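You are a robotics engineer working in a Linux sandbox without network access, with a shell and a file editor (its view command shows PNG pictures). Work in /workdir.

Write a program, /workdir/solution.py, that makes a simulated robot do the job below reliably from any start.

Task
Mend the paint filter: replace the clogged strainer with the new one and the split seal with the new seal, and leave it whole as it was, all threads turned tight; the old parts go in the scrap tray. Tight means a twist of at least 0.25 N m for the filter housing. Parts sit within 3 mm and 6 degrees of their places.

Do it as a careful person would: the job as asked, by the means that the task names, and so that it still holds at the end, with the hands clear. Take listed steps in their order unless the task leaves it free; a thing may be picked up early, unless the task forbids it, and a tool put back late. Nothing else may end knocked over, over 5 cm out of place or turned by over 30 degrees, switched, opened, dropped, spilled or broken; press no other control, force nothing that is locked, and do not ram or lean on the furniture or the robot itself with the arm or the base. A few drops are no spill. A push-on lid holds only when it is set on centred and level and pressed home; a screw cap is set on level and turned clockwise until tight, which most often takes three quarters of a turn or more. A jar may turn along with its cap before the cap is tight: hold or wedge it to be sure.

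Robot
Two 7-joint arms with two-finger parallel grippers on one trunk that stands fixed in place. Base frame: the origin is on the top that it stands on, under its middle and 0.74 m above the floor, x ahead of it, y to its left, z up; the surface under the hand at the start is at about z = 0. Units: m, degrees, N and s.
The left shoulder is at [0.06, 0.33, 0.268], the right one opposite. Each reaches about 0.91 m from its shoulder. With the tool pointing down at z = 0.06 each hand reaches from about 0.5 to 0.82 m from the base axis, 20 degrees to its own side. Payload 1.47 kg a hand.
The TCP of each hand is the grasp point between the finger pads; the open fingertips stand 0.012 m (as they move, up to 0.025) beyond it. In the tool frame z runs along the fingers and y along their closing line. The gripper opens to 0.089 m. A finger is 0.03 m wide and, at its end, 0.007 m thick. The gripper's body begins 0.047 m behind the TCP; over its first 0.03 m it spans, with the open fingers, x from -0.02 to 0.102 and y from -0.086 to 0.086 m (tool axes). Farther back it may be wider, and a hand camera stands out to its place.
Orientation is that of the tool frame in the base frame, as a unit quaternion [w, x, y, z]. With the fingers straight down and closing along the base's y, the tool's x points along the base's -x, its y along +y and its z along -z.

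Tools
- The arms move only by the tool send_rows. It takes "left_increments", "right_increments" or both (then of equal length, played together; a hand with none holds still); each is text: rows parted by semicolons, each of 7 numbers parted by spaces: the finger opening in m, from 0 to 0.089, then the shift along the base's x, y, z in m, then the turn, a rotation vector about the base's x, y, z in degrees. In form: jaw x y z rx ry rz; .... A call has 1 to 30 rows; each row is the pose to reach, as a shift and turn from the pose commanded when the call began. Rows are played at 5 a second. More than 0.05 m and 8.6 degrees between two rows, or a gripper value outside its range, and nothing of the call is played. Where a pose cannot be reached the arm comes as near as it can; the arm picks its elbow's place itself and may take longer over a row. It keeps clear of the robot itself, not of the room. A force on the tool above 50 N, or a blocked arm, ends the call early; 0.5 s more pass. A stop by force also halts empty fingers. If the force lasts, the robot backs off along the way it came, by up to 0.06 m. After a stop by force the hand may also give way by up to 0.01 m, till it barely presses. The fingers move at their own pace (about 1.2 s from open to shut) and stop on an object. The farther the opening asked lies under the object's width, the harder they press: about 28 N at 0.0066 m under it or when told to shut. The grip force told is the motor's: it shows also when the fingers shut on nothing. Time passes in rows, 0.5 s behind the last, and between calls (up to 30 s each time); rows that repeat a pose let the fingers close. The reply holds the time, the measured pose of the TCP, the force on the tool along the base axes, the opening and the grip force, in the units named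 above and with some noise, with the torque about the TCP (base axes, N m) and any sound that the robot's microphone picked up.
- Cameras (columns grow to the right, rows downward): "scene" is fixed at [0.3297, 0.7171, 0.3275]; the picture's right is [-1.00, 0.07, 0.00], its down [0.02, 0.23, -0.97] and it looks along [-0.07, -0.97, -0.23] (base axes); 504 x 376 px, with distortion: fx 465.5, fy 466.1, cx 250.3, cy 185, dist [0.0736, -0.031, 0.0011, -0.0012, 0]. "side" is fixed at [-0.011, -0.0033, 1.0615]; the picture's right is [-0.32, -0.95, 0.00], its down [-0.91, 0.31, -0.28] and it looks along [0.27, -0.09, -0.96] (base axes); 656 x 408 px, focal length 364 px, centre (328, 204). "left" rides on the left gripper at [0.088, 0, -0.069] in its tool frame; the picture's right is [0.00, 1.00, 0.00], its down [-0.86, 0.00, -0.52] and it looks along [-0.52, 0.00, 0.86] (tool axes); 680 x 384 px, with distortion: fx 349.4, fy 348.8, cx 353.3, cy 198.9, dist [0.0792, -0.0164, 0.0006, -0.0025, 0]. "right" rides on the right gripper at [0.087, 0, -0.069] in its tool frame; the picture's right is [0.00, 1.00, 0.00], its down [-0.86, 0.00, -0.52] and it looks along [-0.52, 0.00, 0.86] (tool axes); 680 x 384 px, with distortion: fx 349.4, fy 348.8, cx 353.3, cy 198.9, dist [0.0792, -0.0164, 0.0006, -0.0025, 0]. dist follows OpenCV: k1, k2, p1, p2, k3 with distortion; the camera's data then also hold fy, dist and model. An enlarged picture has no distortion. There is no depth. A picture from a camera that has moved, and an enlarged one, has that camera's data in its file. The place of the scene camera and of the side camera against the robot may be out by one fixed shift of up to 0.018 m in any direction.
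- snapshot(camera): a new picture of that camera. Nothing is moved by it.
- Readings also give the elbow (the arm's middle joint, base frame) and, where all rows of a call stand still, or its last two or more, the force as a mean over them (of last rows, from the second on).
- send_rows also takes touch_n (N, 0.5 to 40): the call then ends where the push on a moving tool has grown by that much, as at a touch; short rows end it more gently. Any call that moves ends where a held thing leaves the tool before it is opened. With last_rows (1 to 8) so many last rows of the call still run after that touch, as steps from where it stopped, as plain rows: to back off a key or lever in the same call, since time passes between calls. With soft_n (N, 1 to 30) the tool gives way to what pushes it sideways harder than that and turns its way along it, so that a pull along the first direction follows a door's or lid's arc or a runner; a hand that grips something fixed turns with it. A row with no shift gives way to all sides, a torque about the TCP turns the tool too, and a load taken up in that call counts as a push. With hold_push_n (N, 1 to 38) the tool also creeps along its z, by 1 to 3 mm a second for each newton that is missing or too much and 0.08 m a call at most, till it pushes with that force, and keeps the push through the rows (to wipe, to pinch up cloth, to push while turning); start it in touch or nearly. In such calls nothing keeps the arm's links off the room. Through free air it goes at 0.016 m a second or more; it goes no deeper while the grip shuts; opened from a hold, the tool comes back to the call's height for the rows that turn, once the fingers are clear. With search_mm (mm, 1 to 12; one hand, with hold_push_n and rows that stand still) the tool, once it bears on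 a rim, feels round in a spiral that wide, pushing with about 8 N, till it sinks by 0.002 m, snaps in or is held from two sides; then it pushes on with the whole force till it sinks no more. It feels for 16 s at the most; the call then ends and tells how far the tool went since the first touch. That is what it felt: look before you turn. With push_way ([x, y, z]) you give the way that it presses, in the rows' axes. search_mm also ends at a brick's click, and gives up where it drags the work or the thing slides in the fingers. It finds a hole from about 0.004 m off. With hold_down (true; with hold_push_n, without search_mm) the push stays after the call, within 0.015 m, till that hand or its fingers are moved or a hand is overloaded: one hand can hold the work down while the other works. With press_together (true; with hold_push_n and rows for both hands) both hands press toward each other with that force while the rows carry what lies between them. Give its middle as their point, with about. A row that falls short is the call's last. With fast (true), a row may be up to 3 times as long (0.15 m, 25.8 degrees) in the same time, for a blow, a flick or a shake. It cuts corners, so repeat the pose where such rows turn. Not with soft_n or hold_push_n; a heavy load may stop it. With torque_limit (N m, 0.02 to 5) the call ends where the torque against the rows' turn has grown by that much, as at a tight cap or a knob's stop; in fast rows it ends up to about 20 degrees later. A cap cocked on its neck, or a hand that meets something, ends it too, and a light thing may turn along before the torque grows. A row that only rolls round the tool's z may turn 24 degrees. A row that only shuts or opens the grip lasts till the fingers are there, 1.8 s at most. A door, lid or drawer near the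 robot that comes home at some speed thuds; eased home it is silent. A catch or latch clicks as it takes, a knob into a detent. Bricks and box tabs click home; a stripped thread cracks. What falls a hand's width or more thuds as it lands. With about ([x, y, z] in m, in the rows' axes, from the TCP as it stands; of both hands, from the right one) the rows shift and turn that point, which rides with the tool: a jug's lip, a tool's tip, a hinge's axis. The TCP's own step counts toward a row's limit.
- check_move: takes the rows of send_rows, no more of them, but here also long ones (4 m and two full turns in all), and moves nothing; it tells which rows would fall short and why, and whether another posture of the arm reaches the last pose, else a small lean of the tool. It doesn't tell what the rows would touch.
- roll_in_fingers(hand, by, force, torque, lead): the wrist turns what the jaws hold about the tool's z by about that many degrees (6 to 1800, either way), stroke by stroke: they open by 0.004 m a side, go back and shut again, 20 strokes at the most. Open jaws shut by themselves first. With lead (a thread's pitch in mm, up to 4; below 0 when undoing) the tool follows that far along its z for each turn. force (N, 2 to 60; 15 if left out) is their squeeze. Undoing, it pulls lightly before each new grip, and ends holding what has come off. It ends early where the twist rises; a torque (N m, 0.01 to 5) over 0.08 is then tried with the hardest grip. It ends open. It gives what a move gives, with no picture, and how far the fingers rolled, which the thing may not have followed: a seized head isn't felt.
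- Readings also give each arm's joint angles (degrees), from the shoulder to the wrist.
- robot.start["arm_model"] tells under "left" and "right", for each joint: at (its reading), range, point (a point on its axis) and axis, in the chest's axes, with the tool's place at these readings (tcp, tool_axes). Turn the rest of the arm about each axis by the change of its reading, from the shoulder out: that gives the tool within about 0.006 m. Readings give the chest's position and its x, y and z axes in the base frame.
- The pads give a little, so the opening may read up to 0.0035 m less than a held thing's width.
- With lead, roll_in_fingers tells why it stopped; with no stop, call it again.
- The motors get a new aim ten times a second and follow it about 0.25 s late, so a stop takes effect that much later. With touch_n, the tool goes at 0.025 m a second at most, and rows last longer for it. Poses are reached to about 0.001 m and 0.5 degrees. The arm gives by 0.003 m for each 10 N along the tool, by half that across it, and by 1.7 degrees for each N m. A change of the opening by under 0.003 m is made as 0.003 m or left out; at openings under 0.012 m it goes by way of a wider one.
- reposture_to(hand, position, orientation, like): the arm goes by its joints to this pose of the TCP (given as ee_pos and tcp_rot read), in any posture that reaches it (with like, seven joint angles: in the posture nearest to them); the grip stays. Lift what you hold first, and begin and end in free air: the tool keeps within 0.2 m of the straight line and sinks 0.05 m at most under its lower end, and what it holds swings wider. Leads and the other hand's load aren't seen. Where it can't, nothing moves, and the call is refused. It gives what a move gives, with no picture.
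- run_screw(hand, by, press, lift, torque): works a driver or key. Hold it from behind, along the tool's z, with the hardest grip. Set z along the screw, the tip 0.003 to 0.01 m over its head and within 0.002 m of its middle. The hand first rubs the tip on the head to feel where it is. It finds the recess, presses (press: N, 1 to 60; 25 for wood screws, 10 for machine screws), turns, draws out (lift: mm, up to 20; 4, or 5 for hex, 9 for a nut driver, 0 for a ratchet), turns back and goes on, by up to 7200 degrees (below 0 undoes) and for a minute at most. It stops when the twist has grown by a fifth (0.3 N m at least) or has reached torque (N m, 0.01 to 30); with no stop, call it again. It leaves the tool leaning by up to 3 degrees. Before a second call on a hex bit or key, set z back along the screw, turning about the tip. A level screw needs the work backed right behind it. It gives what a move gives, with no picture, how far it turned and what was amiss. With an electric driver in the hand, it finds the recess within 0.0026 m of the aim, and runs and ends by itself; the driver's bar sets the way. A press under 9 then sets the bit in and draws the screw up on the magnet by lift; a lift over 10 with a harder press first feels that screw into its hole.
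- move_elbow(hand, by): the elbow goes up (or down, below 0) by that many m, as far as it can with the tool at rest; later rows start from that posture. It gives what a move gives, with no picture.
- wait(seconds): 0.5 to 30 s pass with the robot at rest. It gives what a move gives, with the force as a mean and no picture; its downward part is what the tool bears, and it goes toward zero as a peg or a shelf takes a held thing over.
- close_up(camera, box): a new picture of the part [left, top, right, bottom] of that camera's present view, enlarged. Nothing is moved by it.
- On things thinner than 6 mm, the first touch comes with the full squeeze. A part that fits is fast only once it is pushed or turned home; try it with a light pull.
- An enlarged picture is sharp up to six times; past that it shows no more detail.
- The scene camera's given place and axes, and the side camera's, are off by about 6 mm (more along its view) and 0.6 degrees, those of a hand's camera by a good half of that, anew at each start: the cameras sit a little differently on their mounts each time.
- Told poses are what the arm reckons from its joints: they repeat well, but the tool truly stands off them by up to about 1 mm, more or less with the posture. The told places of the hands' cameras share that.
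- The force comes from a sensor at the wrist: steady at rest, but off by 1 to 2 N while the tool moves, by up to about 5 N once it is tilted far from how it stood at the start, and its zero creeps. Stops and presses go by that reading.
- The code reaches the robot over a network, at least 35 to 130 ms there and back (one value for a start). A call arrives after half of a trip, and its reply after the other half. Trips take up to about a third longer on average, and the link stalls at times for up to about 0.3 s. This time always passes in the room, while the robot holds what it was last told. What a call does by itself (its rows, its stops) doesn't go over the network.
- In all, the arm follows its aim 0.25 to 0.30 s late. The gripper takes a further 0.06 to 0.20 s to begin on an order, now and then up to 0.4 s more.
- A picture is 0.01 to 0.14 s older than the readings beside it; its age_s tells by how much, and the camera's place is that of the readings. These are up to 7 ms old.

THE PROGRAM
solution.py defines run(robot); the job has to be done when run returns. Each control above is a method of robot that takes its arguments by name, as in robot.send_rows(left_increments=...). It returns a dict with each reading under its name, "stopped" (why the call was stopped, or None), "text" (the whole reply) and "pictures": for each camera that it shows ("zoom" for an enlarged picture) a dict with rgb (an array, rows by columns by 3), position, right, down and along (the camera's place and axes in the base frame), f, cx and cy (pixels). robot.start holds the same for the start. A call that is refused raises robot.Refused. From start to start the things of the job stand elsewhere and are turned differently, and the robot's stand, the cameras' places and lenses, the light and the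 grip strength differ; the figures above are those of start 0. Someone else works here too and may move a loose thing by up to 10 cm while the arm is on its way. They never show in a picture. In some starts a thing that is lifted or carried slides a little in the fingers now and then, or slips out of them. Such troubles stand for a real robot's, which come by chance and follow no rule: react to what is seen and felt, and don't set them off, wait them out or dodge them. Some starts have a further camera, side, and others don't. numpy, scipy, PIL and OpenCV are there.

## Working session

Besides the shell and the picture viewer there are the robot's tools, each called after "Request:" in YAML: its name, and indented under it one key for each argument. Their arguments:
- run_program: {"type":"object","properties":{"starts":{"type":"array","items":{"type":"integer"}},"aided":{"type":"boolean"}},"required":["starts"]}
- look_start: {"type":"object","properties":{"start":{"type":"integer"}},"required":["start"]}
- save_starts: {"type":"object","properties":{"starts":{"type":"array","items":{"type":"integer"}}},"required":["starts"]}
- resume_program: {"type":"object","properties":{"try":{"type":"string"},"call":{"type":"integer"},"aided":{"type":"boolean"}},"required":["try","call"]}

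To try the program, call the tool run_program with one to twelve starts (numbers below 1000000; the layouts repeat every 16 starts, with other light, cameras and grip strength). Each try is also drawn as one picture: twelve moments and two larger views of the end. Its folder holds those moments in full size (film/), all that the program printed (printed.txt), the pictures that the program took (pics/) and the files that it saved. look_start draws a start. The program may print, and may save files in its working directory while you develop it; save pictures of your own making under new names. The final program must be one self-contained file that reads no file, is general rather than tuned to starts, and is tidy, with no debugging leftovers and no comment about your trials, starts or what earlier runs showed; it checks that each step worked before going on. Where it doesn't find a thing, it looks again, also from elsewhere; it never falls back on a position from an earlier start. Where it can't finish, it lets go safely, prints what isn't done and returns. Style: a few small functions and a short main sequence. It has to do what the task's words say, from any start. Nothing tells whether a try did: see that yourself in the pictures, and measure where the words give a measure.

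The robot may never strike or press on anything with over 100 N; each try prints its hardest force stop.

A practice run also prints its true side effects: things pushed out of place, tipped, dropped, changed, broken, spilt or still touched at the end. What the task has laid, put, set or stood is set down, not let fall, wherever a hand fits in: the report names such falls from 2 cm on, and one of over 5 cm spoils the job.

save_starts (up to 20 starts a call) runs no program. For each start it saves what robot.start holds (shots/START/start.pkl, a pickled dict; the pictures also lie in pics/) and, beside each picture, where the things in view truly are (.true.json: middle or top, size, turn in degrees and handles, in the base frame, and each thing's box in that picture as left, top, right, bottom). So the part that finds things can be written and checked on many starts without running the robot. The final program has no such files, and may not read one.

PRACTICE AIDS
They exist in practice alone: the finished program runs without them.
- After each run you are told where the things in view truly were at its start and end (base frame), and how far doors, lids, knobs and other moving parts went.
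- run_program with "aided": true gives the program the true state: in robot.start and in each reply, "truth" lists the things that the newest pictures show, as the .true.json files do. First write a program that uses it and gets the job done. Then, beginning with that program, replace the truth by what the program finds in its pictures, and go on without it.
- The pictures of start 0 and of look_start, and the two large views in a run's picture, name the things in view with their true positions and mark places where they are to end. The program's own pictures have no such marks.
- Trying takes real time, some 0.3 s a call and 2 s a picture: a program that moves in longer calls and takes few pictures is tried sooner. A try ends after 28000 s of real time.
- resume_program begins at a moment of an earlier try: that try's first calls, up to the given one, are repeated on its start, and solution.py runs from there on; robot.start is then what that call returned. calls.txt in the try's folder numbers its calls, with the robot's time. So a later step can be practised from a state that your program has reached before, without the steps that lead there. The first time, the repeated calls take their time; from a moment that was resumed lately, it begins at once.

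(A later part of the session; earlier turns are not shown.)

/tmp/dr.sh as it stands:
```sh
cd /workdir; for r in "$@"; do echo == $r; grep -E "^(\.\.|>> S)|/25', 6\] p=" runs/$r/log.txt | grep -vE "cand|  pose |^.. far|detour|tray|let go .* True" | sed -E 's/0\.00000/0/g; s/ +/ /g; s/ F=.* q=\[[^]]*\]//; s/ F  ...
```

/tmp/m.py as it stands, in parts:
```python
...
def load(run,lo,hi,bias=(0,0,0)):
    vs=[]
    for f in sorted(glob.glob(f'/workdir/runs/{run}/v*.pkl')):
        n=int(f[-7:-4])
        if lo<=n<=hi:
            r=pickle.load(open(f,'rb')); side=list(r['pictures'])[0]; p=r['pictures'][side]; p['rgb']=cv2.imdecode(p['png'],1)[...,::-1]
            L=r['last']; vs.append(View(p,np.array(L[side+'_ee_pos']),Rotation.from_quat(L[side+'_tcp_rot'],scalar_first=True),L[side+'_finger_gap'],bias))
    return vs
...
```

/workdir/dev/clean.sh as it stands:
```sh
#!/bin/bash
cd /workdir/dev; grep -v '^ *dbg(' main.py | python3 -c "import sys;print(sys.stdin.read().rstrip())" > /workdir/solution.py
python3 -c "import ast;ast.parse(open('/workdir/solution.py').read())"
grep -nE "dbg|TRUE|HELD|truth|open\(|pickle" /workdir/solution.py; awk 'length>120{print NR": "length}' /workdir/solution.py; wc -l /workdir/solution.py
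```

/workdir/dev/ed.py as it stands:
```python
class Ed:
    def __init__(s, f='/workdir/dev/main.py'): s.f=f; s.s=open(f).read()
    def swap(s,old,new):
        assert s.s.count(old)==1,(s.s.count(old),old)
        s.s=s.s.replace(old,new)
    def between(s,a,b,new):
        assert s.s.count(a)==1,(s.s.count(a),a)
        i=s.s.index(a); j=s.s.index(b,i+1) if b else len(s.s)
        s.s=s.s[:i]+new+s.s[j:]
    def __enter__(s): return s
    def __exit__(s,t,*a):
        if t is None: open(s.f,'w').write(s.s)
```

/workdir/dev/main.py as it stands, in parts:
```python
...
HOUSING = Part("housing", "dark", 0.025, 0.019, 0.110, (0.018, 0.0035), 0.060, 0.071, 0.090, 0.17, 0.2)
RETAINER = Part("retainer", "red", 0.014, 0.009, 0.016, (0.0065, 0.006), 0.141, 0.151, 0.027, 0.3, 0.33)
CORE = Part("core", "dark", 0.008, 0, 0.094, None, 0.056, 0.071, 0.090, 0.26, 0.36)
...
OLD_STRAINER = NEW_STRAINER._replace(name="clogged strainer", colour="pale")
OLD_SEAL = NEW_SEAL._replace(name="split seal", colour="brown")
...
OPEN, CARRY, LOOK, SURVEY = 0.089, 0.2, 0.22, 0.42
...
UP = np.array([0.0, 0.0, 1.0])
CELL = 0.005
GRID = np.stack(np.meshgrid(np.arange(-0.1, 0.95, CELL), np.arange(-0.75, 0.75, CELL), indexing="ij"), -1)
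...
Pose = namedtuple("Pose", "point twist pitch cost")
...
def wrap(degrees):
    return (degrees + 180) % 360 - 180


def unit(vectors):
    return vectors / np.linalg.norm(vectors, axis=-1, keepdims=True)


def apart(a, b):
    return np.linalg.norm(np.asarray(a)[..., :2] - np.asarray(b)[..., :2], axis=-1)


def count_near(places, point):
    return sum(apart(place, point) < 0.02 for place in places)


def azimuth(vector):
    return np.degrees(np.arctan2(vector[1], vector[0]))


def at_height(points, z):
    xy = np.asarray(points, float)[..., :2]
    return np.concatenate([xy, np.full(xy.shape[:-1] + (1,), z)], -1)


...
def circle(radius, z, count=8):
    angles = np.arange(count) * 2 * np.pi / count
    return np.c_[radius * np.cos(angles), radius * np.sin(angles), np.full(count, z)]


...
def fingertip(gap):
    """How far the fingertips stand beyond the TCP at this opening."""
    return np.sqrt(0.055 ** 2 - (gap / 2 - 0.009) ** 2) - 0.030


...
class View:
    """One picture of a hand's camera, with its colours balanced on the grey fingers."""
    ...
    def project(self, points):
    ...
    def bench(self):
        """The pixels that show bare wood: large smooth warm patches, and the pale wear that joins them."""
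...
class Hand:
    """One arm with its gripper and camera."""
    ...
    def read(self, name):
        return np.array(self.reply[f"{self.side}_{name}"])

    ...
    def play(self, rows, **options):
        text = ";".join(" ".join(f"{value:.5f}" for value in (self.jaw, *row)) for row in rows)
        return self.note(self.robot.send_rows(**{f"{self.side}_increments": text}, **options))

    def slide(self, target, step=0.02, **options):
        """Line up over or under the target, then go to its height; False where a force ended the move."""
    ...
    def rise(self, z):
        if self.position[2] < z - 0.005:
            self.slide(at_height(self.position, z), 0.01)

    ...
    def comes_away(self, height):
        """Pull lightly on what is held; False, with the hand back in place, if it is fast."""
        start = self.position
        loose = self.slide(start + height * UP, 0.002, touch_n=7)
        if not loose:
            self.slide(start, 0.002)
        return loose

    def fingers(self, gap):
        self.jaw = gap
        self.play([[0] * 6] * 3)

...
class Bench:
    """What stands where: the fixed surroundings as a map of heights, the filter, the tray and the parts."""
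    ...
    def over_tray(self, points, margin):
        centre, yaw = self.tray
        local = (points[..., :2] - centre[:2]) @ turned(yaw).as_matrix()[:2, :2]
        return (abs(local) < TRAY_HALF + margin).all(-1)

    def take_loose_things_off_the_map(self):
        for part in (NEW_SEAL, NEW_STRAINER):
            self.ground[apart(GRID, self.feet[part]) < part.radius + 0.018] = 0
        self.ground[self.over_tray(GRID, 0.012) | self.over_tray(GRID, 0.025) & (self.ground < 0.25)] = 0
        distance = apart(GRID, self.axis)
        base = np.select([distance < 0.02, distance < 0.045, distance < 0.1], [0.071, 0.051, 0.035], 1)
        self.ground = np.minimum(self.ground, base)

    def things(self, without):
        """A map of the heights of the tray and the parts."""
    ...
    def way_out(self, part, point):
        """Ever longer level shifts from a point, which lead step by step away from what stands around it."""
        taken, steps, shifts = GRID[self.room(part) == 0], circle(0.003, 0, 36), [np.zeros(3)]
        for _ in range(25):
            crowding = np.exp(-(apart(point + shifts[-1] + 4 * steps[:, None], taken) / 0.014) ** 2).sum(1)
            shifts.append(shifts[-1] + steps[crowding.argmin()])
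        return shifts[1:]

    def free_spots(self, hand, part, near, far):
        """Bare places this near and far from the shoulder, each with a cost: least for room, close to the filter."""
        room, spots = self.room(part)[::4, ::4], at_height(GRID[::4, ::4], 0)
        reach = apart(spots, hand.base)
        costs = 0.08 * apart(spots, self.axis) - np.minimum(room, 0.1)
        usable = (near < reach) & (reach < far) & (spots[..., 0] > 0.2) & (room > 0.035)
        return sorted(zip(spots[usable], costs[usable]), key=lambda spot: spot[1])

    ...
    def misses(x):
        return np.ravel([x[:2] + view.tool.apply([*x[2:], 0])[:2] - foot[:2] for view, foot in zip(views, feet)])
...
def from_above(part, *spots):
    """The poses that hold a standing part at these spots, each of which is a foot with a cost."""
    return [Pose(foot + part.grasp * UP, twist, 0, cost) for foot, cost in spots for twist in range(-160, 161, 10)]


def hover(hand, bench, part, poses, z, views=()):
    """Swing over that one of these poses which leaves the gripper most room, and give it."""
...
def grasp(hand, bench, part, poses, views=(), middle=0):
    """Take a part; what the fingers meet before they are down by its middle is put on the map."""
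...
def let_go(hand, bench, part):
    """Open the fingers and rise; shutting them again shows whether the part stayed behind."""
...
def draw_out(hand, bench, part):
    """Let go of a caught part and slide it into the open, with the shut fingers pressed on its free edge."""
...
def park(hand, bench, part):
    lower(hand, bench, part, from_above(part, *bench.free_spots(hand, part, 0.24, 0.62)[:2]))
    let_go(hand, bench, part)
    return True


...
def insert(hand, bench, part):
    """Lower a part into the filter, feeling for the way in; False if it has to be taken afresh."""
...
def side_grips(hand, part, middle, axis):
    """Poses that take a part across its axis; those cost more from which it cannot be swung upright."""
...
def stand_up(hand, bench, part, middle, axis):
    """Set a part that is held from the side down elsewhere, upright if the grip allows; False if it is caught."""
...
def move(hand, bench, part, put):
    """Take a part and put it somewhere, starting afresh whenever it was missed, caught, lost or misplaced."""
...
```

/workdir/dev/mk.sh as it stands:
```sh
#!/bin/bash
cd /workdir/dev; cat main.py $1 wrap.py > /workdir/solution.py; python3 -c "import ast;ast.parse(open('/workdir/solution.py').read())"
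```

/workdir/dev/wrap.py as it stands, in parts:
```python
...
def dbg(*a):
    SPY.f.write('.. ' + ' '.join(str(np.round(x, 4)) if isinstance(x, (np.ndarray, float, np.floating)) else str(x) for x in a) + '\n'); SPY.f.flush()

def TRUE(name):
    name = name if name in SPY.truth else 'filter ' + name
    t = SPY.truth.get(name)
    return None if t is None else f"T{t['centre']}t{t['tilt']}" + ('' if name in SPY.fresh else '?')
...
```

```bash
cd /workdir/dev; cat > /tmp/e.py <<'E'
import sys; sys.path.insert(0,'/workdir/dev')
from ed import Ed
with Ed() as e:
    e.swap('''        """Joint angles that reach a pose with the elbow up; None if there are none."""''','''        """Joint angles that reach a pose with the elbow up and the wrist bent down; None if there are none."""''')
    e.swap('''        bounds = (np.delete(self.model["range"], 2, 0) + [2, -2]).T
''','''        bounds = (np.delete(self.model["range"], 2, 0) + [2, -2]).T
        bounds[:, 3:5] = [-110, 12], [110, 170]
''')
    e.between('    def room(self, part):','    def free_spots(','''    def way_out(self, part):
        """Ever longer level shifts, which lead a part step by step away from what stands around it."""
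        taken = GRID[self.ground + self.things(without=part) > 0] - self.feet[part][:2]
        steps, shifts = circle(0.003, 0, 36), [np.zeros(3)]
        for _ in range(25):
            crowding = np.exp(-(apart(shifts[-1] + 4 * steps[:, None], taken) / 0.014) ** 2).sum(1)
            shifts.append(shifts[-1] + steps[crowding.argmin()])
        return shifts[1:]

''')
    e.swap('''        room, spots = self.room(part)[::4, ::4], at_height(GRID[::4, ::4], 0)
''','''        taken = (self.ground + self.things(without=part) > 0) | self.over_tray(GRID, 0)
        room, spots = ndimage.distance_transform_edt(~taken)[::4, ::4] * CELL, at_height(GRID[::4, ::4], 0)
''')
    e.between('def draw_out(','def park(','''def draw_out(hand, bench, part):
    """Slide a part that is hemmed in into the open, with the shut fingers pressed on its free side."""
    shifts = bench.way_out(part)
    side = (part.radius if part.height < 0.01 else 0.005) * unit(shifts[0])
    point = at_height(bench.feet[part], fingertip(0)) + side
    twist = azimuth(side) - azimuth(point[:2] - hand.base)
    hover(hand, bench, part, [Pose(point, wrap(twist + turn), 0, 0) for turn in (-90, 90)], LOOK)
    hand.fingers(0)
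    hand.slide(point, 0.004, touch_n=3)
    dbg('pressed', hand.position, azimuth(shifts[0]), shifts[-1], TRUE(part.name))
    hand.play([[*shift, 0, 0, 0] for shift in shifts], hold_push_n=4, touch_n=10)
    dbg('slid', hand.position, hand.read('contact_force'), hand.reply['stopped'], TRUE(part.name))
    hand.rise(LOOK)


def lift(hand, bench, part):
    """Try a part on the bench with a light pull; False if it was caught and had to be drawn out."""
    if apart(hand.position, bench.axis) < 0.06 or hand.comes_away(0.03):
        return True
    dbg('caught', part.name, hand.position)
    let_go(hand, bench, part)
    draw_out(hand, bench, part)
    return False


''')
    e.between('            if axis is UP and 0.215 <','        except Slipped:','''            handy, turn = 0.215 < apart(middle, hand.base) < 0.69, count_near(misses, middle) % 3
            if handy and turn == 0 and axis is UP:
                if not grasp(hand, bench, part, from_above(part, (middle - part.height / 2 * UP, 0)), views):
                    misses.append(middle)
                elif lift(hand, bench, part) and put(hand, bench, part):
                    return
            elif handy and turn == 2 and rests:
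                draw_out(hand, bench, part)
                misses.append(middle)
            elif not (grasp(hand, bench, part, side_grips(hand, part, middle, axis), views, middle[2])
                      and stand_up(hand, bench, part, middle, axis)):
                misses.append(middle)
''')
E
python3 /tmp/e.py; ./clean.sh; cat wrap.py | head -70; cd ..; grep -nE "INJECTED|survey|^.. axis|STEP" runs/054_start146/log.txt | cut -c1-250; grep -B3 -A3 INJECTED runs/054_start146/log.txt | cut -c1-120; grep -E "snap" runs/054_start146/log.txt | head -14 | cut -c1-20 | tr '\n' ' '
```

```text
1005 /workdir/solution.py


# ---- development wrapper ----
import pickle as _pickle, time as _time, builtins as _b
class _Spy:
    def __init__(s, robot):
        s._r = robot; s.start = robot.start; s.Refused = robot.Refused; s.n = 0; s.f = open('log.txt', 'w'); s.truth = {}; s.seenmove = set(); s.fresh = set(); s.last = {}
        s.keep('start', robot.start)
    def keep(s, name, r):
        if 'truth' in r:
            t = r['truth']; t = t['things'] if isinstance(t, dict) else t
            new = {th['name']: th for th in t if 'centre' in th}
            for k, th in new.items():
                o = s.truth.get(k)
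                if o and k in ('scrap tray', 'leaflet', 'new seal', 'new strainer') and k not in s.seenmove and np.linalg.norm(np.subtract(o['centre'], th['centre'])) > 0.004 and abs(o['centre'][2] - th['centre'][2]) < 0.01:
                    s.f.write(f">> MOVED {k} {o['centre']} -> {th['centre']} yaw {o['yaw']}->{th['yaw']}\n"); s.seenmove.add(k)
            s.truth.update(new); s.fresh = set(new)
        if r.get('pictures'):
            q = dict(r); q['last'] = s.last; q['pictures'] = {k: {a: b for a, b in v.items() if a != 'rgb'} | {'png': cv2.imencode('.png', v['rgb'][..., ::-1])[1]} for k, v in r['pictures'].items()}
            _pickle.dump(q, open(f'v{s.n:03d}.pkl', 'wb'))
    def __getattr__(s, name):
        def call(**k):
            s.n += 1
            a = {x: (y.split(';')[-1].strip() + f' /{y.count(";") + 1}' if x.endswith('increments') else y) for x, y in k.items()}
            try: r = getattr(s._r, name)(**k)
            except s.Refused as e:
                s.f.write(f'#{s.n} {name} {a} REFUSED {e}\n'); s.f.flush(); raise
            h = k.get('hand') or ('right' if 'right_increments' in k or k.get('camera') == 'right' else 'left')
            extra = ' | '.join(l for l in r['text'].split('\n') if not l.startswith(('left_', 'right_', 'chest', 'clock', 'stops so', 'left joints', 'right joints')))
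            if name == 'wait': pass
            elif name == 'snapshot': s.f.write(f'#{s.n} snap {k["camera"]}\n')
            elif h + '_ee_pos' in r:
                s.f.write(f"#{s.n} t={r['clock']} {name} {list(a.values())} p={r[h+'_ee_pos']} F={r[h+'_contact_force']} Tz={r[h+'_torque'][2]} gap={r[h+'_finger_gap']} g={r[h+'_grip_force']} q={[round(v) for v in r[h+'_joint angles']]} {extra}\n")
            else: s.f.write(f'#{s.n} {name} {a} {extra}\n')
            if 'left_ee_pos' in r: s.last = {x: y for x, y in r.items() if x.endswith(('ee_pos', 'tcp_rot', 'finger_gap'))}
            s.f.flush(); s.keep(name, r)
            return r
        return call
_run = run
def run(robot):
    global SPY
    SPY = _Spy(robot)
    def both(*a):
        _b.print(*a); SPY.f.write('>> ' + ' '.join(map(str, a)) + '\n'); SPY.f.flush()
    globals()['print'] = both
    _run(SPY)
def dbg(*a):
    SPY.f.write('.. ' + ' '.join(str(np.round(x, 4)) if isinstance(x, (np.ndarray, float, np.floating)) else str(x) for x in a) + '\n'); SPY.f.flush()

def TRUE(name):
    name = name if name in SPY.truth else 'filter ' + name
    t = SPY.truth.get(name)
    return None if t is None else f"T{t['centre']}t{t['tilt']}" + ('' if name in SPY.fresh else '?')
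def HELD(hand, part):
    name = part.name if part.name in SPY.truth else 'filter ' + part.name
    t = SPY.truth.get(name)
    if t is None: return None
    return f"inhand {np.round(hand.tool.inv().apply(t['centre'] - hand.position) * 1000, 1)} tilt {t['tilt']} gap {hand.read('finger_gap')}" + ('' if name in SPY.fresh else '?')
43:.. survey left ('housing', array([0.372, 0.094, 0.06 ]), 'T[0.375, 0.092, 0.117]t0') ('new seal', array([0.458, 0.295, 0.   ]), 'T[0.456, 0.297, 0.005]t0') ('new strainer', array([0.476, 0.18 , 0.   ]), 'T[0.476, 0.183, 0.035]t0') (array([0.549, 0
58:.. axis [0.3746 0.0932 0.06  ] bias [ 0.0026 -0.0019  0.    ] T[0.375, 0.092, 0.117]t0
73:.. axis [0.3748 0.0927 0.06  ] bias [ 0.0026 -0.0019  0.    ] T[0.375, 0.092, 0.117]t0
74:.. STEP housing take_off
122:.. STEP retainer park
134:.. INJECTED [0.2541 0.0285 0.2264]
#121 t=200.5 reposture_to ['left', [0.3068081039835877, 0.05657448371453017, 0.2267194308209968], [63.43005921623282, -2
#122 t=201.7 send_rows ['0.04010 -0.05287 -0.02837 0.00017 0.00000 0.00000 0.00000 /3'] p=[0.254, 0.0285, 0.2265] F=[0.2
#123 t=203.5 send_rows ['0.00000 0.00000 0.00000 0.00000 0.00000 0.00000 0.00000 /3'] p=[0.2541, 0.0285, 0.2264] F=[0.1,
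.. INJECTED [0.2541 0.0285 0.2264]
.. slipped retainer [0.2541 0.0285 0.2264]
#124 t=205.5 send_rows ['0.04400 0.00000 0.00000 0.00000 0.00000 0.00000 0.00000 /3'] p=[0.2541, 0.0284, 0.2264] F=[0.3,
#125 t=207.4 send_rows ['0.08900 0.00000 0.00000 0.00000 0.00000 0.00000 0.00000 /3'] p=[0.254, 0.0286, 0.2275] F=[0.1, 
#5 snap left #8 snap left #11 snap left #14 snap left #17 snap left #20 snap right #23 snap right #26 snap right #29 snap right #32 snap right #36 snap left #39 snap left #42 snap left #45 snap left 
```

```bash
cd /workdir; cat > dev/res.py <<'E'

# ---- practice: rebuild the state of an earlier try and do one step ----
import pickle, glob
def _load(run, lo, hi):
    vs = []
    for f in sorted(glob.glob(f'/workdir/runs/{run}/v*.pkl')):
        if lo <= int(f.split('/v')[-1][:-4]) <= hi:
            r = pickle.load(open(f, 'rb')); side = list(r['pictures'])[0]; p = r['pictures'][side]; p['rgb'] = cv2.imdecode(p['png'], 1)[..., ::-1]
            L = r['last']; vs.append(View(p, np.array(L[side + '_ee_pos']), Rotation.from_quat(L[side + '_tcp_rot'], scalar_first=True), L[side + '_finger_gap']))
    return vs
def run(robot):
    first = pickle.load(open(f'/workdir/runs/{RUN}/v000.pkl', 'rb'))
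    robot.start = dict(robot.start); robot.start['arm_model'] = first['arm_model']
    hand = Hand(robot, 'left'); hand.bias = np.array(BIAS)
    bench = Bench(_load(RUN, 5, 32)); bench.take_loose_things_off_the_map(); bench.axis = np.array(AXIS)
    for part in (HOUSING, RETAINER, OLD_STRAINER, CORE, OLD_SEAL): bench.feet[part] = at_height(bench.axis, part.seat)
    bench.feet.update({p: np.array([*v, 0]) for p, v in FEET.items()}); bench.feet[PART] = at_height(hand.position, 0)
    try: move(hand, bench, PART, PUT)
    except Trouble as t: print('Stopped', t)
E
(cat dev/res.py; echo "RUN, AXIS, BIAS, FEET, PART, PUT = '054_start146', (0.3748, 0.0927, 0.06), (0.0026, -0.0019, 0), {HOUSING: (0.28, 0.229)}, RETAINER, park") > dev/res146.py
grep -E "^.. axis" runs/054_start154/log.txt; grep -A3 INJECTED runs/054_start154/log.txt | cut -c1-80; dev/mk.sh res146.py
```

```text
.. axis [ 0.2487 -0.2199  0.06  ] bias [-0.0014 -0.0003  0.    ] T[0.25, -0.22, 0.117]t0
.. axis [ 0.2485 -0.2197  0.06  ] bias [-0.0014 -0.0003  0.    ] T[0.25, -0.22, 0.117]t0
.. INJECTED [0.1923 0.165  0.2636]
.. slipped clogged strainer [0.1923 0.165  0.2636]
#152 t=279.1 send_rows ['0.04200 0.00000 0.00000 0.00000 0.00000 0.00000 0.00000
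#153 t=281.1 send_rows ['0.08900 0.00000 0.00000 0.00000 0.00000 0.00000 0.00000
--
.. INJECTED [ 0.2478 -0.2203  0.1933]
.. slipped core [ 0.2478 -0.2203  0.1933]
#246 t=513.0 send_rows ['0.03200 0.00000 0.00000 0.00000 0.00000 0.00000 0.00000
#247 t=514.4 send_rows ['0.03200 0.00000 0.00000 0.02670 -0.20857 -0.09490 -0.09
```

Request:
resume_program:
  try: "054_start146"
  call: 124
  aided: true

```text
start 146: the program ran to its end; ended at 671 s after 221 calls; force stops 0; side effects: none; picture: runs/055_start146/film.png
truly, at the start (base frame, m): new seal middle [0.456, 0.297, 0.005], turned 96.0 degrees; new strainer middle [0.476, 0.183, 0.035], turned -28.0 degrees; filter housing middle [0.375, 0.092, 0.117], turned -135.0 degrees; split seal middle [0.375, 0.092, 0.056], turned -135.0 degrees; scrap tray top [0.551, 0.396, 0.004], turned -135.0 degrees
truly, at the end (base frame, m): filter core middle [0.375, 0.092, 0.104], turned -135.0 degrees; new seal middle [0.456, 0.297, 0.005], turned 96.0 degrees; new strainer middle [0.476, 0.183, 0.035], turned -28.0 degrees; filter retainer middle [0.28, -0.09, 0.011], turned 161.0 degrees; filter housing middle [0.28, 0.229, 0.057], turned -15.0 degrees; clogged strainer middle [0.375, 0.092, 0.106], turned -135.0 degrees; split seal middle [0.375, 0.092, 0.056], turned -135.0 degrees; scrap tray top [0.551, 0.396, 0.004], turned -135.0 degrees
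```

```bash
cd /workdir; /tmp/dr.sh 055_start146 | head -40
```

```text
== 055_start146
.. locate retainer guess [0.2541 0.0284 0. ] None 3 T[0.311, 0.058, 0.014]t90
.. near retainer 0.4534 [0.3134 0.0598 0.0204] 92.1492 -153.1669 T[0.311, 0.058, 0.014]t90
.. grasp retainer False off [-0.4117 -0.5912 20.7362]
.. near retainer 0.4529 [0.3135 0.06 0.0198] 91.1893 -151.8423 T[0.311, 0.058, 0.014]t90
.. grasp retainer False off [-0.5441 -0.296 19.4768]
.. near retainer 0.4434 [0.3133 0.0598 0.0199] 91.3981 -151.9129 T[0.311, 0.058, 0.014]t90
.. pressed [0.3094 0.0568 0.052 ] -150.0 [-0.0658 -0.0356 0. ] T[0.31, 0.059, 0.014]t90
.. slid [0.2497 0.0244 0.0244] [0.3 0. 0.6] TOUCH
.. near retainer 0.7224 [0.3018 0.0539 0.0186] 137.6582 -155.0381 T[0.3, 0.052, 0.012]t140
.. grasp retainer True off [-0.4063 -0.1188 -0.0104]
.. tip retainer 33 0.0305 1.2719
.. touch retainer 0.21
.. near retainer 0.4967 [ 0.2765 -0.0911 0.0201] 90.3598 -152.2054 T[0.274, -0.093, 0.014]t90
.. grasp retainer True off [ 0.3108 -0.678 0.1208]
.. tip retainer 70 0.0245 0.3858
.. touch retainer -1.2077
.. near retainer 0.9276 [0.3989 0.568 0.008 ] 0.0 0.0 T[0.398, 0.568, 0.011]t0
.. grasp retainer True off [ 0.1403 -0.0742 0. ]
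.. touch retainer 0.0
```

```bash
cd /workdir; (cat dev/res.py; echo "RUN, AXIS, BIAS, FEET, PART, PUT = '054_start154', (0.2485, -0.2197, 0.06), (-0.0014, -0.0003, 0), {HOUSING: (0.341, 0.15), RETAINER: (0.481, 0.191), OLD_STRAINER: (0.191, 0.165)}, CORE, park") > dev/res154.py; dev/mk.sh res154.py
```

```text
(no output)
```

Request:
resume_program:
  try: "054_start154"
  call: 246
  aided: true

```text
start 154: the program ran to its end; ended at 839 s after 149 calls; force stops 0; side effects: pf old mesh was dropped, not set down; picture: runs/056_start154/film.png
truly, at the start (base frame, m): new seal middle [0.219, -0.035, 0.005], turned 63.0 degrees; new strainer middle [0.319, -0.189, 0.035], turned 66.0 degrees; filter housing middle [0.25, -0.22, 0.117], turned -90.0 degrees; split seal middle [0.25, -0.22, 0.056], turned -90.0 degrees; scrap tray top [0.16, 0.12, 0.004], turned -90.0 degrees; leaflet middle [0.509, -0.142, 0.133], turned -85.0 degrees; scrap tray middle [0.16, 0.12, 0.018], turned -90.0 degrees
truly, at the end (base frame, m): filter core middle [0.3, 0.27, 0.048], turned -77.0 degrees; new seal middle [0.219, -0.035, 0.005], turned 63.0 degrees; new strainer middle [0.331, -0.138, 0.013], turned -7.0 degrees; filter retainer middle [0.481, 0.191, 0.011], turned 13.0 degrees; filter housing middle [0.341, 0.15, 0.057], turned 5.0 degrees; clogged strainer middle [0.191, 0.165, 0.039], turned -1.0 degrees; split seal middle [0.25, -0.22, 0.056], turned -90.0 degrees; scrap tray top [0.16, 0.12, 0.004], turned -90.0 degrees; scrap tray middle [0.16, 0.12, 0.018], turned -90.0 degrees
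```

```bash
cd /workdir; /tmp/dr.sh 056_start154 | head -40; dev/mk.sh res120.py
```

```text
== 056_start154
.. grasp core False off [0.1 0.2 5.8]
.. near core 0.4589 [ 0.3888 -0.1997 0.0096] 88.626 -61.5018 T[0.391, -0.2, 0.008]t90
.. grasp core True off [-0.2204 -0.1808 0.2784]
.. tip core 14 0.0297 1.2071
.. touch core 0.4163
.. near core 0.7184 [0.5244 0.332 0.0094] 88.3975 85.6702 T[0.526, 0.332, 0.008]t90
.. grasp core True off [-0.0414 -0.0505 0.5784]
.. tip core 77 0.0682 0.0083
.. touch core 0.0638
.. near core 0.8945 [ 0.3412 -0.0347 0.047 ] 0.0 0.0 T[0.341, -0.036, 0.048]t180
.. grasp core True off [ 0.045 -0.0007 -0.2 ]
.. touch core -0.1
```

Request:
resume_program:
  try: "036_start120"
  call: 213
  aided: true

```text
start 120: the program ran to its end; ended at 659 s after 120 calls; force stops 0; side effects: none; picture: runs/057_start120/film.png
truly, at the start (base frame, m): new seal middle [0.45, 0.015, 0.005], turned -160.0 degrees; new strainer middle [0.423, 0.266, 0.035], turned 136.0 degrees; filter housing middle [0.375, 0.092, 0.117], turned -135.0 degrees; split seal middle [0.375, 0.092, 0.056], turned -135.0 degrees; scrap tray top [0.541, 0.207, 0.004], turned -31.0 degrees
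truly, at the end (base frame, m): filter core middle [0.259, -0.11, 0.048], turned -163.0 degrees; new seal middle [0.375, 0.093, 0.056], turned -131.0 degrees; new strainer middle [0.423, 0.266, 0.035], turned 136.0 degrees; filter retainer middle [0.279, 0.23, 0.011], turned -123.0 degrees; filter housing middle [0.22, 0.01, 0.057], turned -51.0 degrees; clogged strainer middle [0.6, 0.209, 0.039], turned 169.0 degrees; split seal middle [0.512, 0.224, 0.009], turned -1.0 degrees; scrap tray top [0.541, 0.207, 0.004], turned -31.0 degrees; scrap tray middle [0.541, 0.207, 0.018], turned -31.0 degrees; leaflet middle [0.712, 0.062, 0.133], turned -133.0 degrees
```

```bash
cd /workdir; /tmp/dr.sh 057_start120 | head -40
```

```text
== 057_start120
.. locate new seal guess [0.4497 0.0158 0. ] None 3 T[0.414, -0.074, 0.005]t0
.. near new seal 0.7166 [ 0.4148 -0.0732 0.0045] 0.0 0.0 T[0.414, -0.074, 0.005]t0
.. grasp new seal True off [0.2035 1.5441 0.5 ]
.. caught new seal [ 0.4153 -0.0724 0.0259]
.. pressed [ 0.3931 -0.0858 0.0331] -150.0 [-0.0727 -0.0128 0. ] T[0.415, -0.073, 0.004]t0
.. slid [ 0.3212 -0.0989 0.0335] [ 1.3 -0.9 3.5] None T[0.343, -0.086, 0.004]t0
.. near new seal 1.2919 [ 0.3423 -0.0849 0.0045] 0.0 0.0 T[0.342, -0.085, 0.005]t0
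.. grasp new seal True off [0.1739 0.1854 0.9 ]
.. touch new seal 0.7
```

```bash
cd /workdir; cat > /tmp/c.py <<'E'
exec(open('/tmp/m.py').read().split("if __name__")[0])
import re
log=open('/workdir/runs/056_start154/log.txt').read().split('\n')
k=[i for i,l in enumerate(log) if l.startswith('.. near core 0.718')][0]
ns=[int(re.match(r'#(\d+)',l).group(1)) for l in log[:k] if ' snap ' in l][-6:]
ims=[]
for n in ns:
    r=pickle.load(open(f'/workdir/runs/056_start154/v{n:03d}.pkl','rb')); im=cv2.imdecode(r['pictures']['left']['png'],1)
    v=load('056_start154',n,n)[0]; x,y=v.project(np.array([[0.526,0.332,0.008]]))[0]
    c=cv2.getRectSubPix(im,(140,140),(float(x),float(y))); c=np.clip(c.astype(float)*2,0,255).astype(np.uint8)
    ims.append(cv2.resize(c,None,fx=3,fy=3,interpolation=cv2.INTER_CUBIC))
cv2.imwrite('/workdir/tmp/c.png',np.vstack([np.hstack(ims[:3]),np.hstack(ims[3:6])]))
E
python3 /tmp/c.py
```

```text
(no output)
```

View /workdir/tmp/c.png

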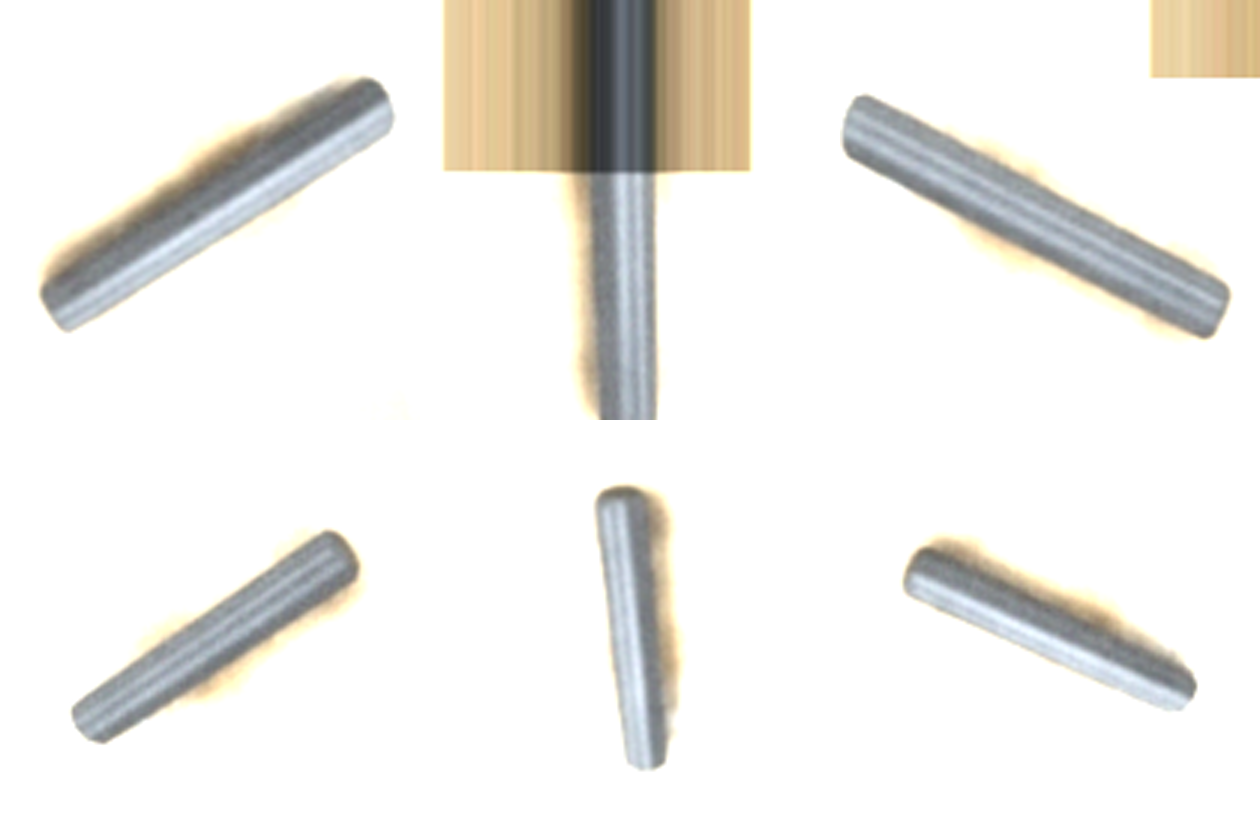

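```bash
cd /workdir; cp dev/main.py dev/main_v11.py; dev/clean.sh; python3 -m pyflakes solution.py 2>&1 | head; sed -n '/^def move/,$p' solution.py; grep -nE "#" solution.py | cut -c1-140; rm -rf runs/053_*/pics runs/054_*/pics
```

```text
1005 /workdir/solution.py
python3.13: No module named pyflakes
def move(hand, bench, part, put):
    """Take a part and put it somewhere, starting afresh whenever it was missed, caught, lost or misplaced."""
    misses = []
    for attempt in range(14):
        try:
            find, views = search(hand, bench, part, misses) if attempt else locate(hand, bench, part)
            score, middle, axis, _ = find
            rests = score > part.sure and middle[2] < resting_height(part, axis) + 0.012
            if put is scrap and rests and (part is OLD_SEAL or attempt > 4) and in_tray(hand, bench, part):
                return
            handy, turn = 0.215 < apart(middle, hand.base) < 0.69, count_near(misses, middle) % 3
            if handy and turn == 0 and axis is UP:
                if not grasp(hand, bench, part, from_above(part, (middle - part.height / 2 * UP, 0)), views):
                    misses.append(middle)
                elif lift(hand, bench, part) and put(hand, bench, part):
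                    return
            elif handy and turn == 2 and rests:
                draw_out(hand, bench, part)
                misses.append(middle)
            elif not (grasp(hand, bench, part, side_grips(hand, part, middle, axis), views, middle[2])
                      and stand_up(hand, bench, part, middle, axis)):
                misses.append(middle)
        except Slipped:
            bench.feet[part] = at_height(hand.position, 0)
        hand.fingers(opening(part))
    raise Trouble(f"the {part.name} could not be put in its place")


def withdraw(hand):
    """Set down whatever is still held, and take the hand away."""
    with suppress(Slipped, hand.robot.Refused):
        if hand.read("grip_force") > 5 and hand.read("finger_gap") > 0.005:
            hand.slide(at_height(hand.position, 0.02), 0.005, touch_n=4)
    with suppress(Slipped, hand.robot.Refused):
        hand.fingers(min(hand.read("finger_gap") + 0.012, OPEN))
        hand.rise(SURVEY)


STEPS = [(HOUSING, take_off), (RETAINER, park), (OLD_STRAINER, scrap), (CORE, park), (OLD_SEAL, scrap),
         (NEW_SEAL, insert), (CORE, insert), (NEW_STRAINER, insert), (RETAINER, insert), (HOUSING, screw_on)]


def run(robot):
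    hand, steps = None, list(STEPS)
    try:
        hand, bench = survey(robot)
        centre_on_filter(hand, bench)
        while steps:
            move(hand, bench, *steps[0])
            steps.pop(0)
    except (Trouble, robot.Refused) as trouble:
        if hand:
            withdraw(hand)
        left = ", ".join(f"{put.__name__.replace('_', ' ')} the {part.name}" for part, put in steps)
        print(f"Stopped: {trouble}. Not done: {left}.")
12:# knob: radius and height of what stands on the closed top of a cap; seat: height of the part's foot in the filter;
13:# entry: height at which it first meets the filter; grasp: height of the TCP over its foot;
14:# edges: the least score of its outline where it stands; sure: the score of a pose that leaves no doubt.
31:# The rounds of a search for a pose: how many guesses are kept, how many each begets, and how far those scatter.
47:# ---------------------------------------------------------------- geometry
129:# ---------------------------------------------------------------- seeing
406:    free[:5] = np.logical_and.accumulate(free[4::-1])[::-1]  # a pipe may run over bare wood
410:# ---------------------------------------------------------------- moving
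559:# ---------------------------------------------------------------- the bench
659:# ---------------------------------------------------------------- the job
```

Request:
run_program:
  starts: [1013,1014,1015,1016,1017,1018,1019,1020,1021,1022,1023,1024]

```text
start 1013: the program ran to its end; ended at 894 s after 395 calls; force stops 0; side effects: none; picture: runs/058_start1013/film.png
truly, at the start (base frame, m): new seal middle [0.282, 0.211, 0.005], turned -27.0 degrees; new strainer middle [0.528, 0.148, 0.035], turned -92.0 degrees; filter housing middle [0.375, 0.092, 0.117], turned -135.0 degrees; split seal middle [0.375, 0.092, 0.056], turned -135.0 degrees; scrap tray top [0.424, 0.398, 0.004], turned -25.0 degrees; scrap tray middle [0.424, 0.398, 0.018], turned -25.0 degrees; leaflet middle [0.645, 0.071, 0.133], turned -134.0 degrees
truly, at the end (base frame, m): new seal middle [0.374, 0.092, 0.056], turned 68.0 degrees; new strainer middle [0.374, 0.092, 0.106], turned -28.0 degrees; filter housing middle [0.375, 0.092, 0.117], turned -25.0 degrees; clogged strainer middle [0.369, 0.383, 0.039], turned 143.0 degrees; split seal middle [0.454, 0.381, 0.009], turned 10.0 degrees; scrap tray top [0.424, 0.398, 0.004], turned -25.0 degrees; leaflet middle [0.645, 0.071, 0.133], turned -134.0 degrees
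The housing is tight: its twist rose to 0.5 N m after 1070 degrees.

start 1014: the program ran to its end; ended at 847 s after 368 calls; force stops 0; side effects: none; picture: runs/058_start1014/film.png
truly, at the start (base frame, m): new seal middle [0.166, -0.197, 0.005], turned -152.0 degrees; new strainer middle [0.362, -0.073, 0.035], turned -121.0 degrees; filter housing middle [0.25, -0.22, 0.117], turned -90.0 degrees; split seal middle [0.25, -0.22, 0.056], turned -90.0 degrees; scrap tray top [0.16, 0.12, 0.004], turned -90.0 degrees; leaflet middle [0.533, -0.11, 0.133], turned -81.0 degrees
truly, at the end (base frame, m): new seal middle [0.25, -0.221, 0.056], turned -44.0 degrees; new strainer middle [0.25, -0.22, 0.106], turned -68.0 degrees; filter retainer middle [0.249, -0.219, 0.152], turned -120.0 degrees; filter housing middle [0.25, -0.22, 0.117], turned 68.0 degrees; clogged strainer middle [0.191, 0.168, 0.039], turned -141.0 degrees; split seal middle [0.164, 0.085, 0.009], turned -96.0 degrees; scrap tray top [0.16, 0.12, 0.004], turned -90.0 degrees; leaflet middle [0.533, -0.11, 0.133], turned -81.0 degrees
The housing is tight: its twist rose to 0.5 N m after 1080 degrees.

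start 1015: the program ran to its end; ended at 808 s after 356 calls; force stops 0; side effects: none; picture: runs/058_start1015/film.png
truly, at the start (base frame, m): new seal middle [0.37, 0.21, 0.005], turned -18.0 degrees; new strainer middle [0.466, 0.002, 0.035], turned 56.0 degrees; filter housing middle [0.375, 0.092, 0.117], turned -135.0 degrees; split seal middle [0.375, 0.092, 0.056], turned -135.0 degrees; scrap tray top [0.551, 0.396, 0.004], turned -135.0 degrees; leaflet middle [0.722, 0.12, 0.133], turned -135.0 degrees
truly, at the end (base frame, m): new seal middle [0.375, 0.092, 0.056], turned -113.0 degrees; new strainer middle [0.374, 0.093, 0.106], turned 28.0 degrees; filter retainer middle [0.375, 0.093, 0.152], turned 126.0 degrees; filter housing middle [0.375, 0.092, 0.117], turned -57.0 degrees; clogged strainer middle [0.555, 0.449, 0.039], turned 5.0 degrees; split seal middle [0.526, 0.373, 0.009], turned -63.0 degrees; scrap tray top [0.551, 0.396, 0.004], turned -135.0 degrees
The housing is tight: its twist rose to 0.5 N m after 1096 degrees.

start 1016: the program ran to its end; ended at 842 s after 356 calls; force stops 0; side effects: none; picture: runs/058_start1016/film.png
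truly, at the start (base frame, m): new seal middle [0.45, 0.015, 0.005], turned -160.0 degrees; new strainer middle [0.423, 0.266, 0.035], turned 136.0 degrees; filter housing middle [0.375, 0.092, 0.117], turned -135.0 degrees; split seal middle [0.375, 0.092, 0.056], turned -135.0 degrees; scrap tray top [0.541, 0.207, 0.004], turned -31.0 degrees; scrap tray middle [0.541, 0.207, 0.018], turned -31.0 degrees
truly, at the end (base frame, m): new seal middle [0.376, 0.091, 0.056], turned -151.0 degrees; new strainer middle [0.375, 0.091, 0.106], turned -150.0 degrees; filter retainer middle [0.375, 0.09, 0.152], turned -45.0 degrees; filter housing middle [0.375, 0.092, 0.117], turned -18.0 degrees; clogged strainer middle [0.596, 0.21, 0.039], turned 148.0 degrees; split seal middle [0.514, 0.226, 0.009], turned 10.0 degrees; scrap tray top [0.541, 0.207, 0.004], turned -31.0 degrees
The housing is tight: its twist rose to 0.5 N m after 1094 degrees.

start 1017: the program ran to its end; ended at 822 s after 345 calls; force stops 0; side effects: none; picture: runs/058_start1017/film.png
truly, at the start (base frame, m): new seal middle [0.409, 0.119, 0.005], turned -58.0 degrees; new strainer middle [0.451, 0.044, 0.035], turned -110.0 degrees; filter housing middle [0.52, 0.05, 0.117], turned 0.0 degrees; split seal middle [0.52, 0.05, 0.056], turned 0.0 degrees; scrap tray top [0.18, -0.04, 0.004], turned 0.0 degrees; leaflet middle [0.402, 0.332, 0.133], turned -3.0 degrees; scrap tray middle [0.18, -0.04, 0.018], turned 0.0 degrees
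truly, at the end (base frame, m): new seal middle [0.521, 0.05, 0.056], turned 12.0 degrees; new strainer middle [0.52, 0.051, 0.106], turned 64.0 degrees; filter housing middle [0.52, 0.05, 0.117], turned 79.0 degrees; clogged strainer middle [0.131, -0.007, 0.039], turned 33.0 degrees; split seal middle [0.216, -0.037, 0.009], turned 155.0 degrees; scrap tray top [0.18, -0.04, 0.004], turned 0.0 degrees
The housing is tight: its twist rose to 0.5 N m after 1095 degrees.

start 1018: the program ran to its end; ended at 857 s after 377 calls; force stops 0; side effects: none; picture: runs/058_start1018/film.png
truly, at the start (base frame, m): new seal middle [0.219, -0.035, 0.005], turned 63.0 degrees; new strainer middle [0.319, -0.189, 0.035], turned 66.0 degrees; filter housing middle [0.25, -0.22, 0.117], turned -90.0 degrees; split seal middle [0.25, -0.22, 0.056], turned -90.0 degrees; scrap tray top [0.16, 0.12, 0.004], turned -90.0 degrees; leaflet middle [0.509, -0.142, 0.133], turned -85.0 degrees
truly, at the end (base frame, m): new seal middle [0.251, -0.22, 0.056], turned -41.0 degrees; new strainer middle [0.25, -0.22, 0.106], turned -2.0 degrees; filter housing middle [0.25, -0.22, 0.117], turned 174.0 degrees; clogged strainer middle [0.197, 0.164, 0.039], turned -160.0 degrees; split seal middle [0.161, 0.083, 0.009], turned 13.0 degrees; scrap tray top [0.16, 0.12, 0.004], turned -90.0 degrees; leaflet middle [0.509, -0.142, 0.133], turned -85.0 degrees
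The housing is tight: its twist rose to 0.5 N m after 1094 degrees.

start 1019: the program ran to its end; ended at 833 s after 348 calls; force stops 0; side effects: none; picture: runs/058_start1019/film.png
truly, at the start (base frame, m): new seal middle [0.382, 0.05, 0.005], turned 55.0 degrees; new strainer middle [0.376, -0.23, 0.035], turned 21.0 degrees; filter housing middle [0.403, -0.12, 0.117], turned -45.0 degrees; split seal middle [0.403, -0.12, 0.056], turned -45.0 degrees; scrap tray top [0.214, -0.035, 0.004], turned -59.0 degrees; leaflet middle [0.465, 0.2, 0.133], turned -50.0 degrees; scrap tray middle [0.214, -0.035, 0.018], turned -59.0 degrees
truly, at the end (base frame, m): new seal middle [0.401, -0.121, 0.056], turned 12.0 degrees; new strainer middle [0.404, -0.121, 0.106], turned -82.0 degrees; filter housing middle [0.403, -0.12, 0.117], turned 167.0 degrees; clogged strainer middle [0.217, 0.023, 0.039], turned -56.0 degrees; split seal middle [0.232, -0.063, 0.009], turned -99.0 degrees; scrap tray top [0.214, -0.035, 0.004], turned -59.0 degrees
The housing is tight: its twist rose to 0.5 N m after 1080 degrees.

start 1020: the program ran to its end; ended at 937 s after 425 calls; force stops 0; side effects: none; picture: runs/058_start1020/film.png
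truly, at the start (base frame, m): new seal middle [0.33, -0.036, 0.005], turned -1.0 degrees; new strainer middle [0.37, -0.148, 0.035], turned -133.0 degrees; filter housing middle [0.3, -0.17, 0.117], turned -90.0 degrees; split seal middle [0.3, -0.17, 0.056], turned -90.0 degrees; scrap tray top [0.154, 0.035, 0.004], turned -7.0 degrees; leaflet middle [0.517, 0.075, 0.133], turned -86.0 degrees
truly, at the end (base frame, m): new seal middle [0.3, -0.17, 0.056], turned -42.0 degrees; new strainer middle [0.301, -0.169, 0.106], turned 170.0 degrees; filter housing middle [0.3, -0.17, 0.117], turned -67.0 degrees; clogged strainer middle [0.113, 0.073, 0.039], turned -5.0 degrees; split seal middle [0.187, 0.035, 0.009], turned 78.0 degrees; scrap tray top [0.154, 0.035, 0.004], turned -7.0 degrees
The housing is tight: its twist rose to 0.5 N m after 1071 degrees.

start 1021: the program ran to its end; ended at 807 s after 344 calls; force stops 0; side effects: none; picture: runs/058_start1021/film.png
truly, at the start (base frame, m): new seal middle [0.374, 0.039, 0.005], turned -134.0 degrees; new strainer middle [0.607, -0.045, 0.035], turned -73.0 degrees; filter housing middle [0.57, 0.05, 0.117], turned 0.0 degrees; split seal middle [0.57, 0.05, 0.056], turned 0.0 degrees; scrap tray top [0.385, -0.113, 0.004], turned -24.0 degrees; leaflet middle [0.488, 0.334, 0.133], turned -3.0 degrees; scrap tray middle [0.385, -0.113, 0.018], turned -24.0 degrees
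truly, at the end (base frame, m): new seal middle [0.57, 0.05, 0.056], turned -51.0 degrees; new strainer middle [0.57, 0.05, 0.106], turned -87.0 degrees; filter housing middle [0.57, 0.05, 0.117], turned -15.0 degrees; clogged strainer middle [0.415, -0.158, 0.039], turned -55.0 degrees; split seal middle [0.357, -0.098, 0.009], turned -97.0 degrees; scrap tray top [0.385, -0.113, 0.004], turned -24.0 degrees; leaflet middle [0.488, 0.334, 0.133], turned -3.0 degrees
The housing is tight: its twist rose to 0.5 N m after 1079 degrees.

start 1022: the program ran to its end; ended at 923 s after 397 calls; force stops 0; side effects: none; picture: runs/058_start1022/film.png
truly, at the start (base frame, m): new seal middle [0.556, 0.144, 0.005], turned -56.0 degrees; new strainer middle [0.335, -0.177, 0.035], turned -99.0 degrees; filter housing middle [0.52, 0.05, 0.117], turned 0.0 degrees; split seal middle [0.52, 0.05, 0.056], turned 0.0 degrees; scrap tray top [0.18, -0.04, 0.004], turned 0.0 degrees; leaflet middle [0.421, 0.341, 0.133], turned -1.0 degrees
truly, at the end (base frame, m): new seal middle [0.52, 0.05, 0.056], turned 43.0 degrees; new strainer middle [0.52, 0.051, 0.106], turned -179.0 degrees; filter housing middle [0.52, 0.05, 0.117], turned 84.0 degrees; clogged strainer middle [0.135, -0.006, 0.039], turned -152.0 degrees; split seal middle [0.216, -0.043, 0.009], turned 73.0 degrees; scrap tray top [0.18, -0.04, 0.004], turned 0.0 degrees
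The housing is tight: its twist rose to 0.5 N m after 1080 degrees.

start 1023: the program ran to its end; ended at 1091 s after 486 calls; force stops 0; side effects: none; picture: runs/058_start1023/film.png
truly, at the start (base frame, m): new seal middle [0.339, 0.068, 0.005], turned 24.0 degrees; new strainer middle [0.434, 0.14, 0.035], turned -127.0 degrees; filter housing middle [0.47, 0.05, 0.117], turned 0.0 degrees; split seal middle [0.47, 0.05, 0.056], turned 0.0 degrees; scrap tray top [0.176, -0.072, 0.004], turned -18.0 degrees; leaflet middle [0.358, 0.327, 0.133], turned 5.0 degrees
truly, at the end (base frame, m): new seal middle [0.47, 0.051, 0.056], turned 53.0 degrees; new strainer middle [0.469, 0.05, 0.106], turned -45.0 degrees; filter housing middle [0.47, 0.05, 0.117], turned -9.0 degrees; clogged strainer middle [0.149, -0.025, 0.039], turned -112.0 degrees; split seal middle [0.209, -0.086, 0.009], turned 74.0 degrees; scrap tray top [0.176, -0.072, 0.004], turned -18.0 degrees; leaflet middle [0.358, 0.327, 0.133], turned 5.0 degrees
The housing is tight: its twist rose to 0.5 N m after 1081 degrees.

start 1024: the program ran to its end; ended at 811 s after 356 calls; force stops 0; side effects: none; picture: runs/058_start1024/film.png
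truly, at the start (base frame, m): new seal middle [0.158, -0.12, 0.005], turned -99.0 degrees; new strainer middle [0.338, -0.218, 0.035], turned -60.0 degrees; filter housing middle [0.25, -0.22, 0.117], turned -90.0 degrees; split seal middle [0.25, -0.22, 0.056], turned -90.0 degrees; scrap tray top [0.16, 0.12, 0.004], turned -90.0 degrees; leaflet middle [0.538, 0.039, 0.133], turned -93.0 degrees
truly, at the end (base frame, m): new seal middle [0.251, -0.221, 0.056], turned -102.0 degrees; new strainer middle [0.249, -0.221, 0.106], turned -127.0 degrees; filter retainer middle [0.25, -0.219, 0.152], turned 50.0 degrees; filter housing middle [0.25, -0.22, 0.117], turned -144.0 degrees; clogged strainer middle [0.197, 0.161, 0.039], turned -141.0 degrees; split seal middle [0.159, 0.085, 0.009], turned 23.0 degrees; scrap tray top [0.16, 0.12, 0.004], turned -90.0 degrees
The housing is tight: its twist rose to 0.5 N m after 1081 degrees.
```

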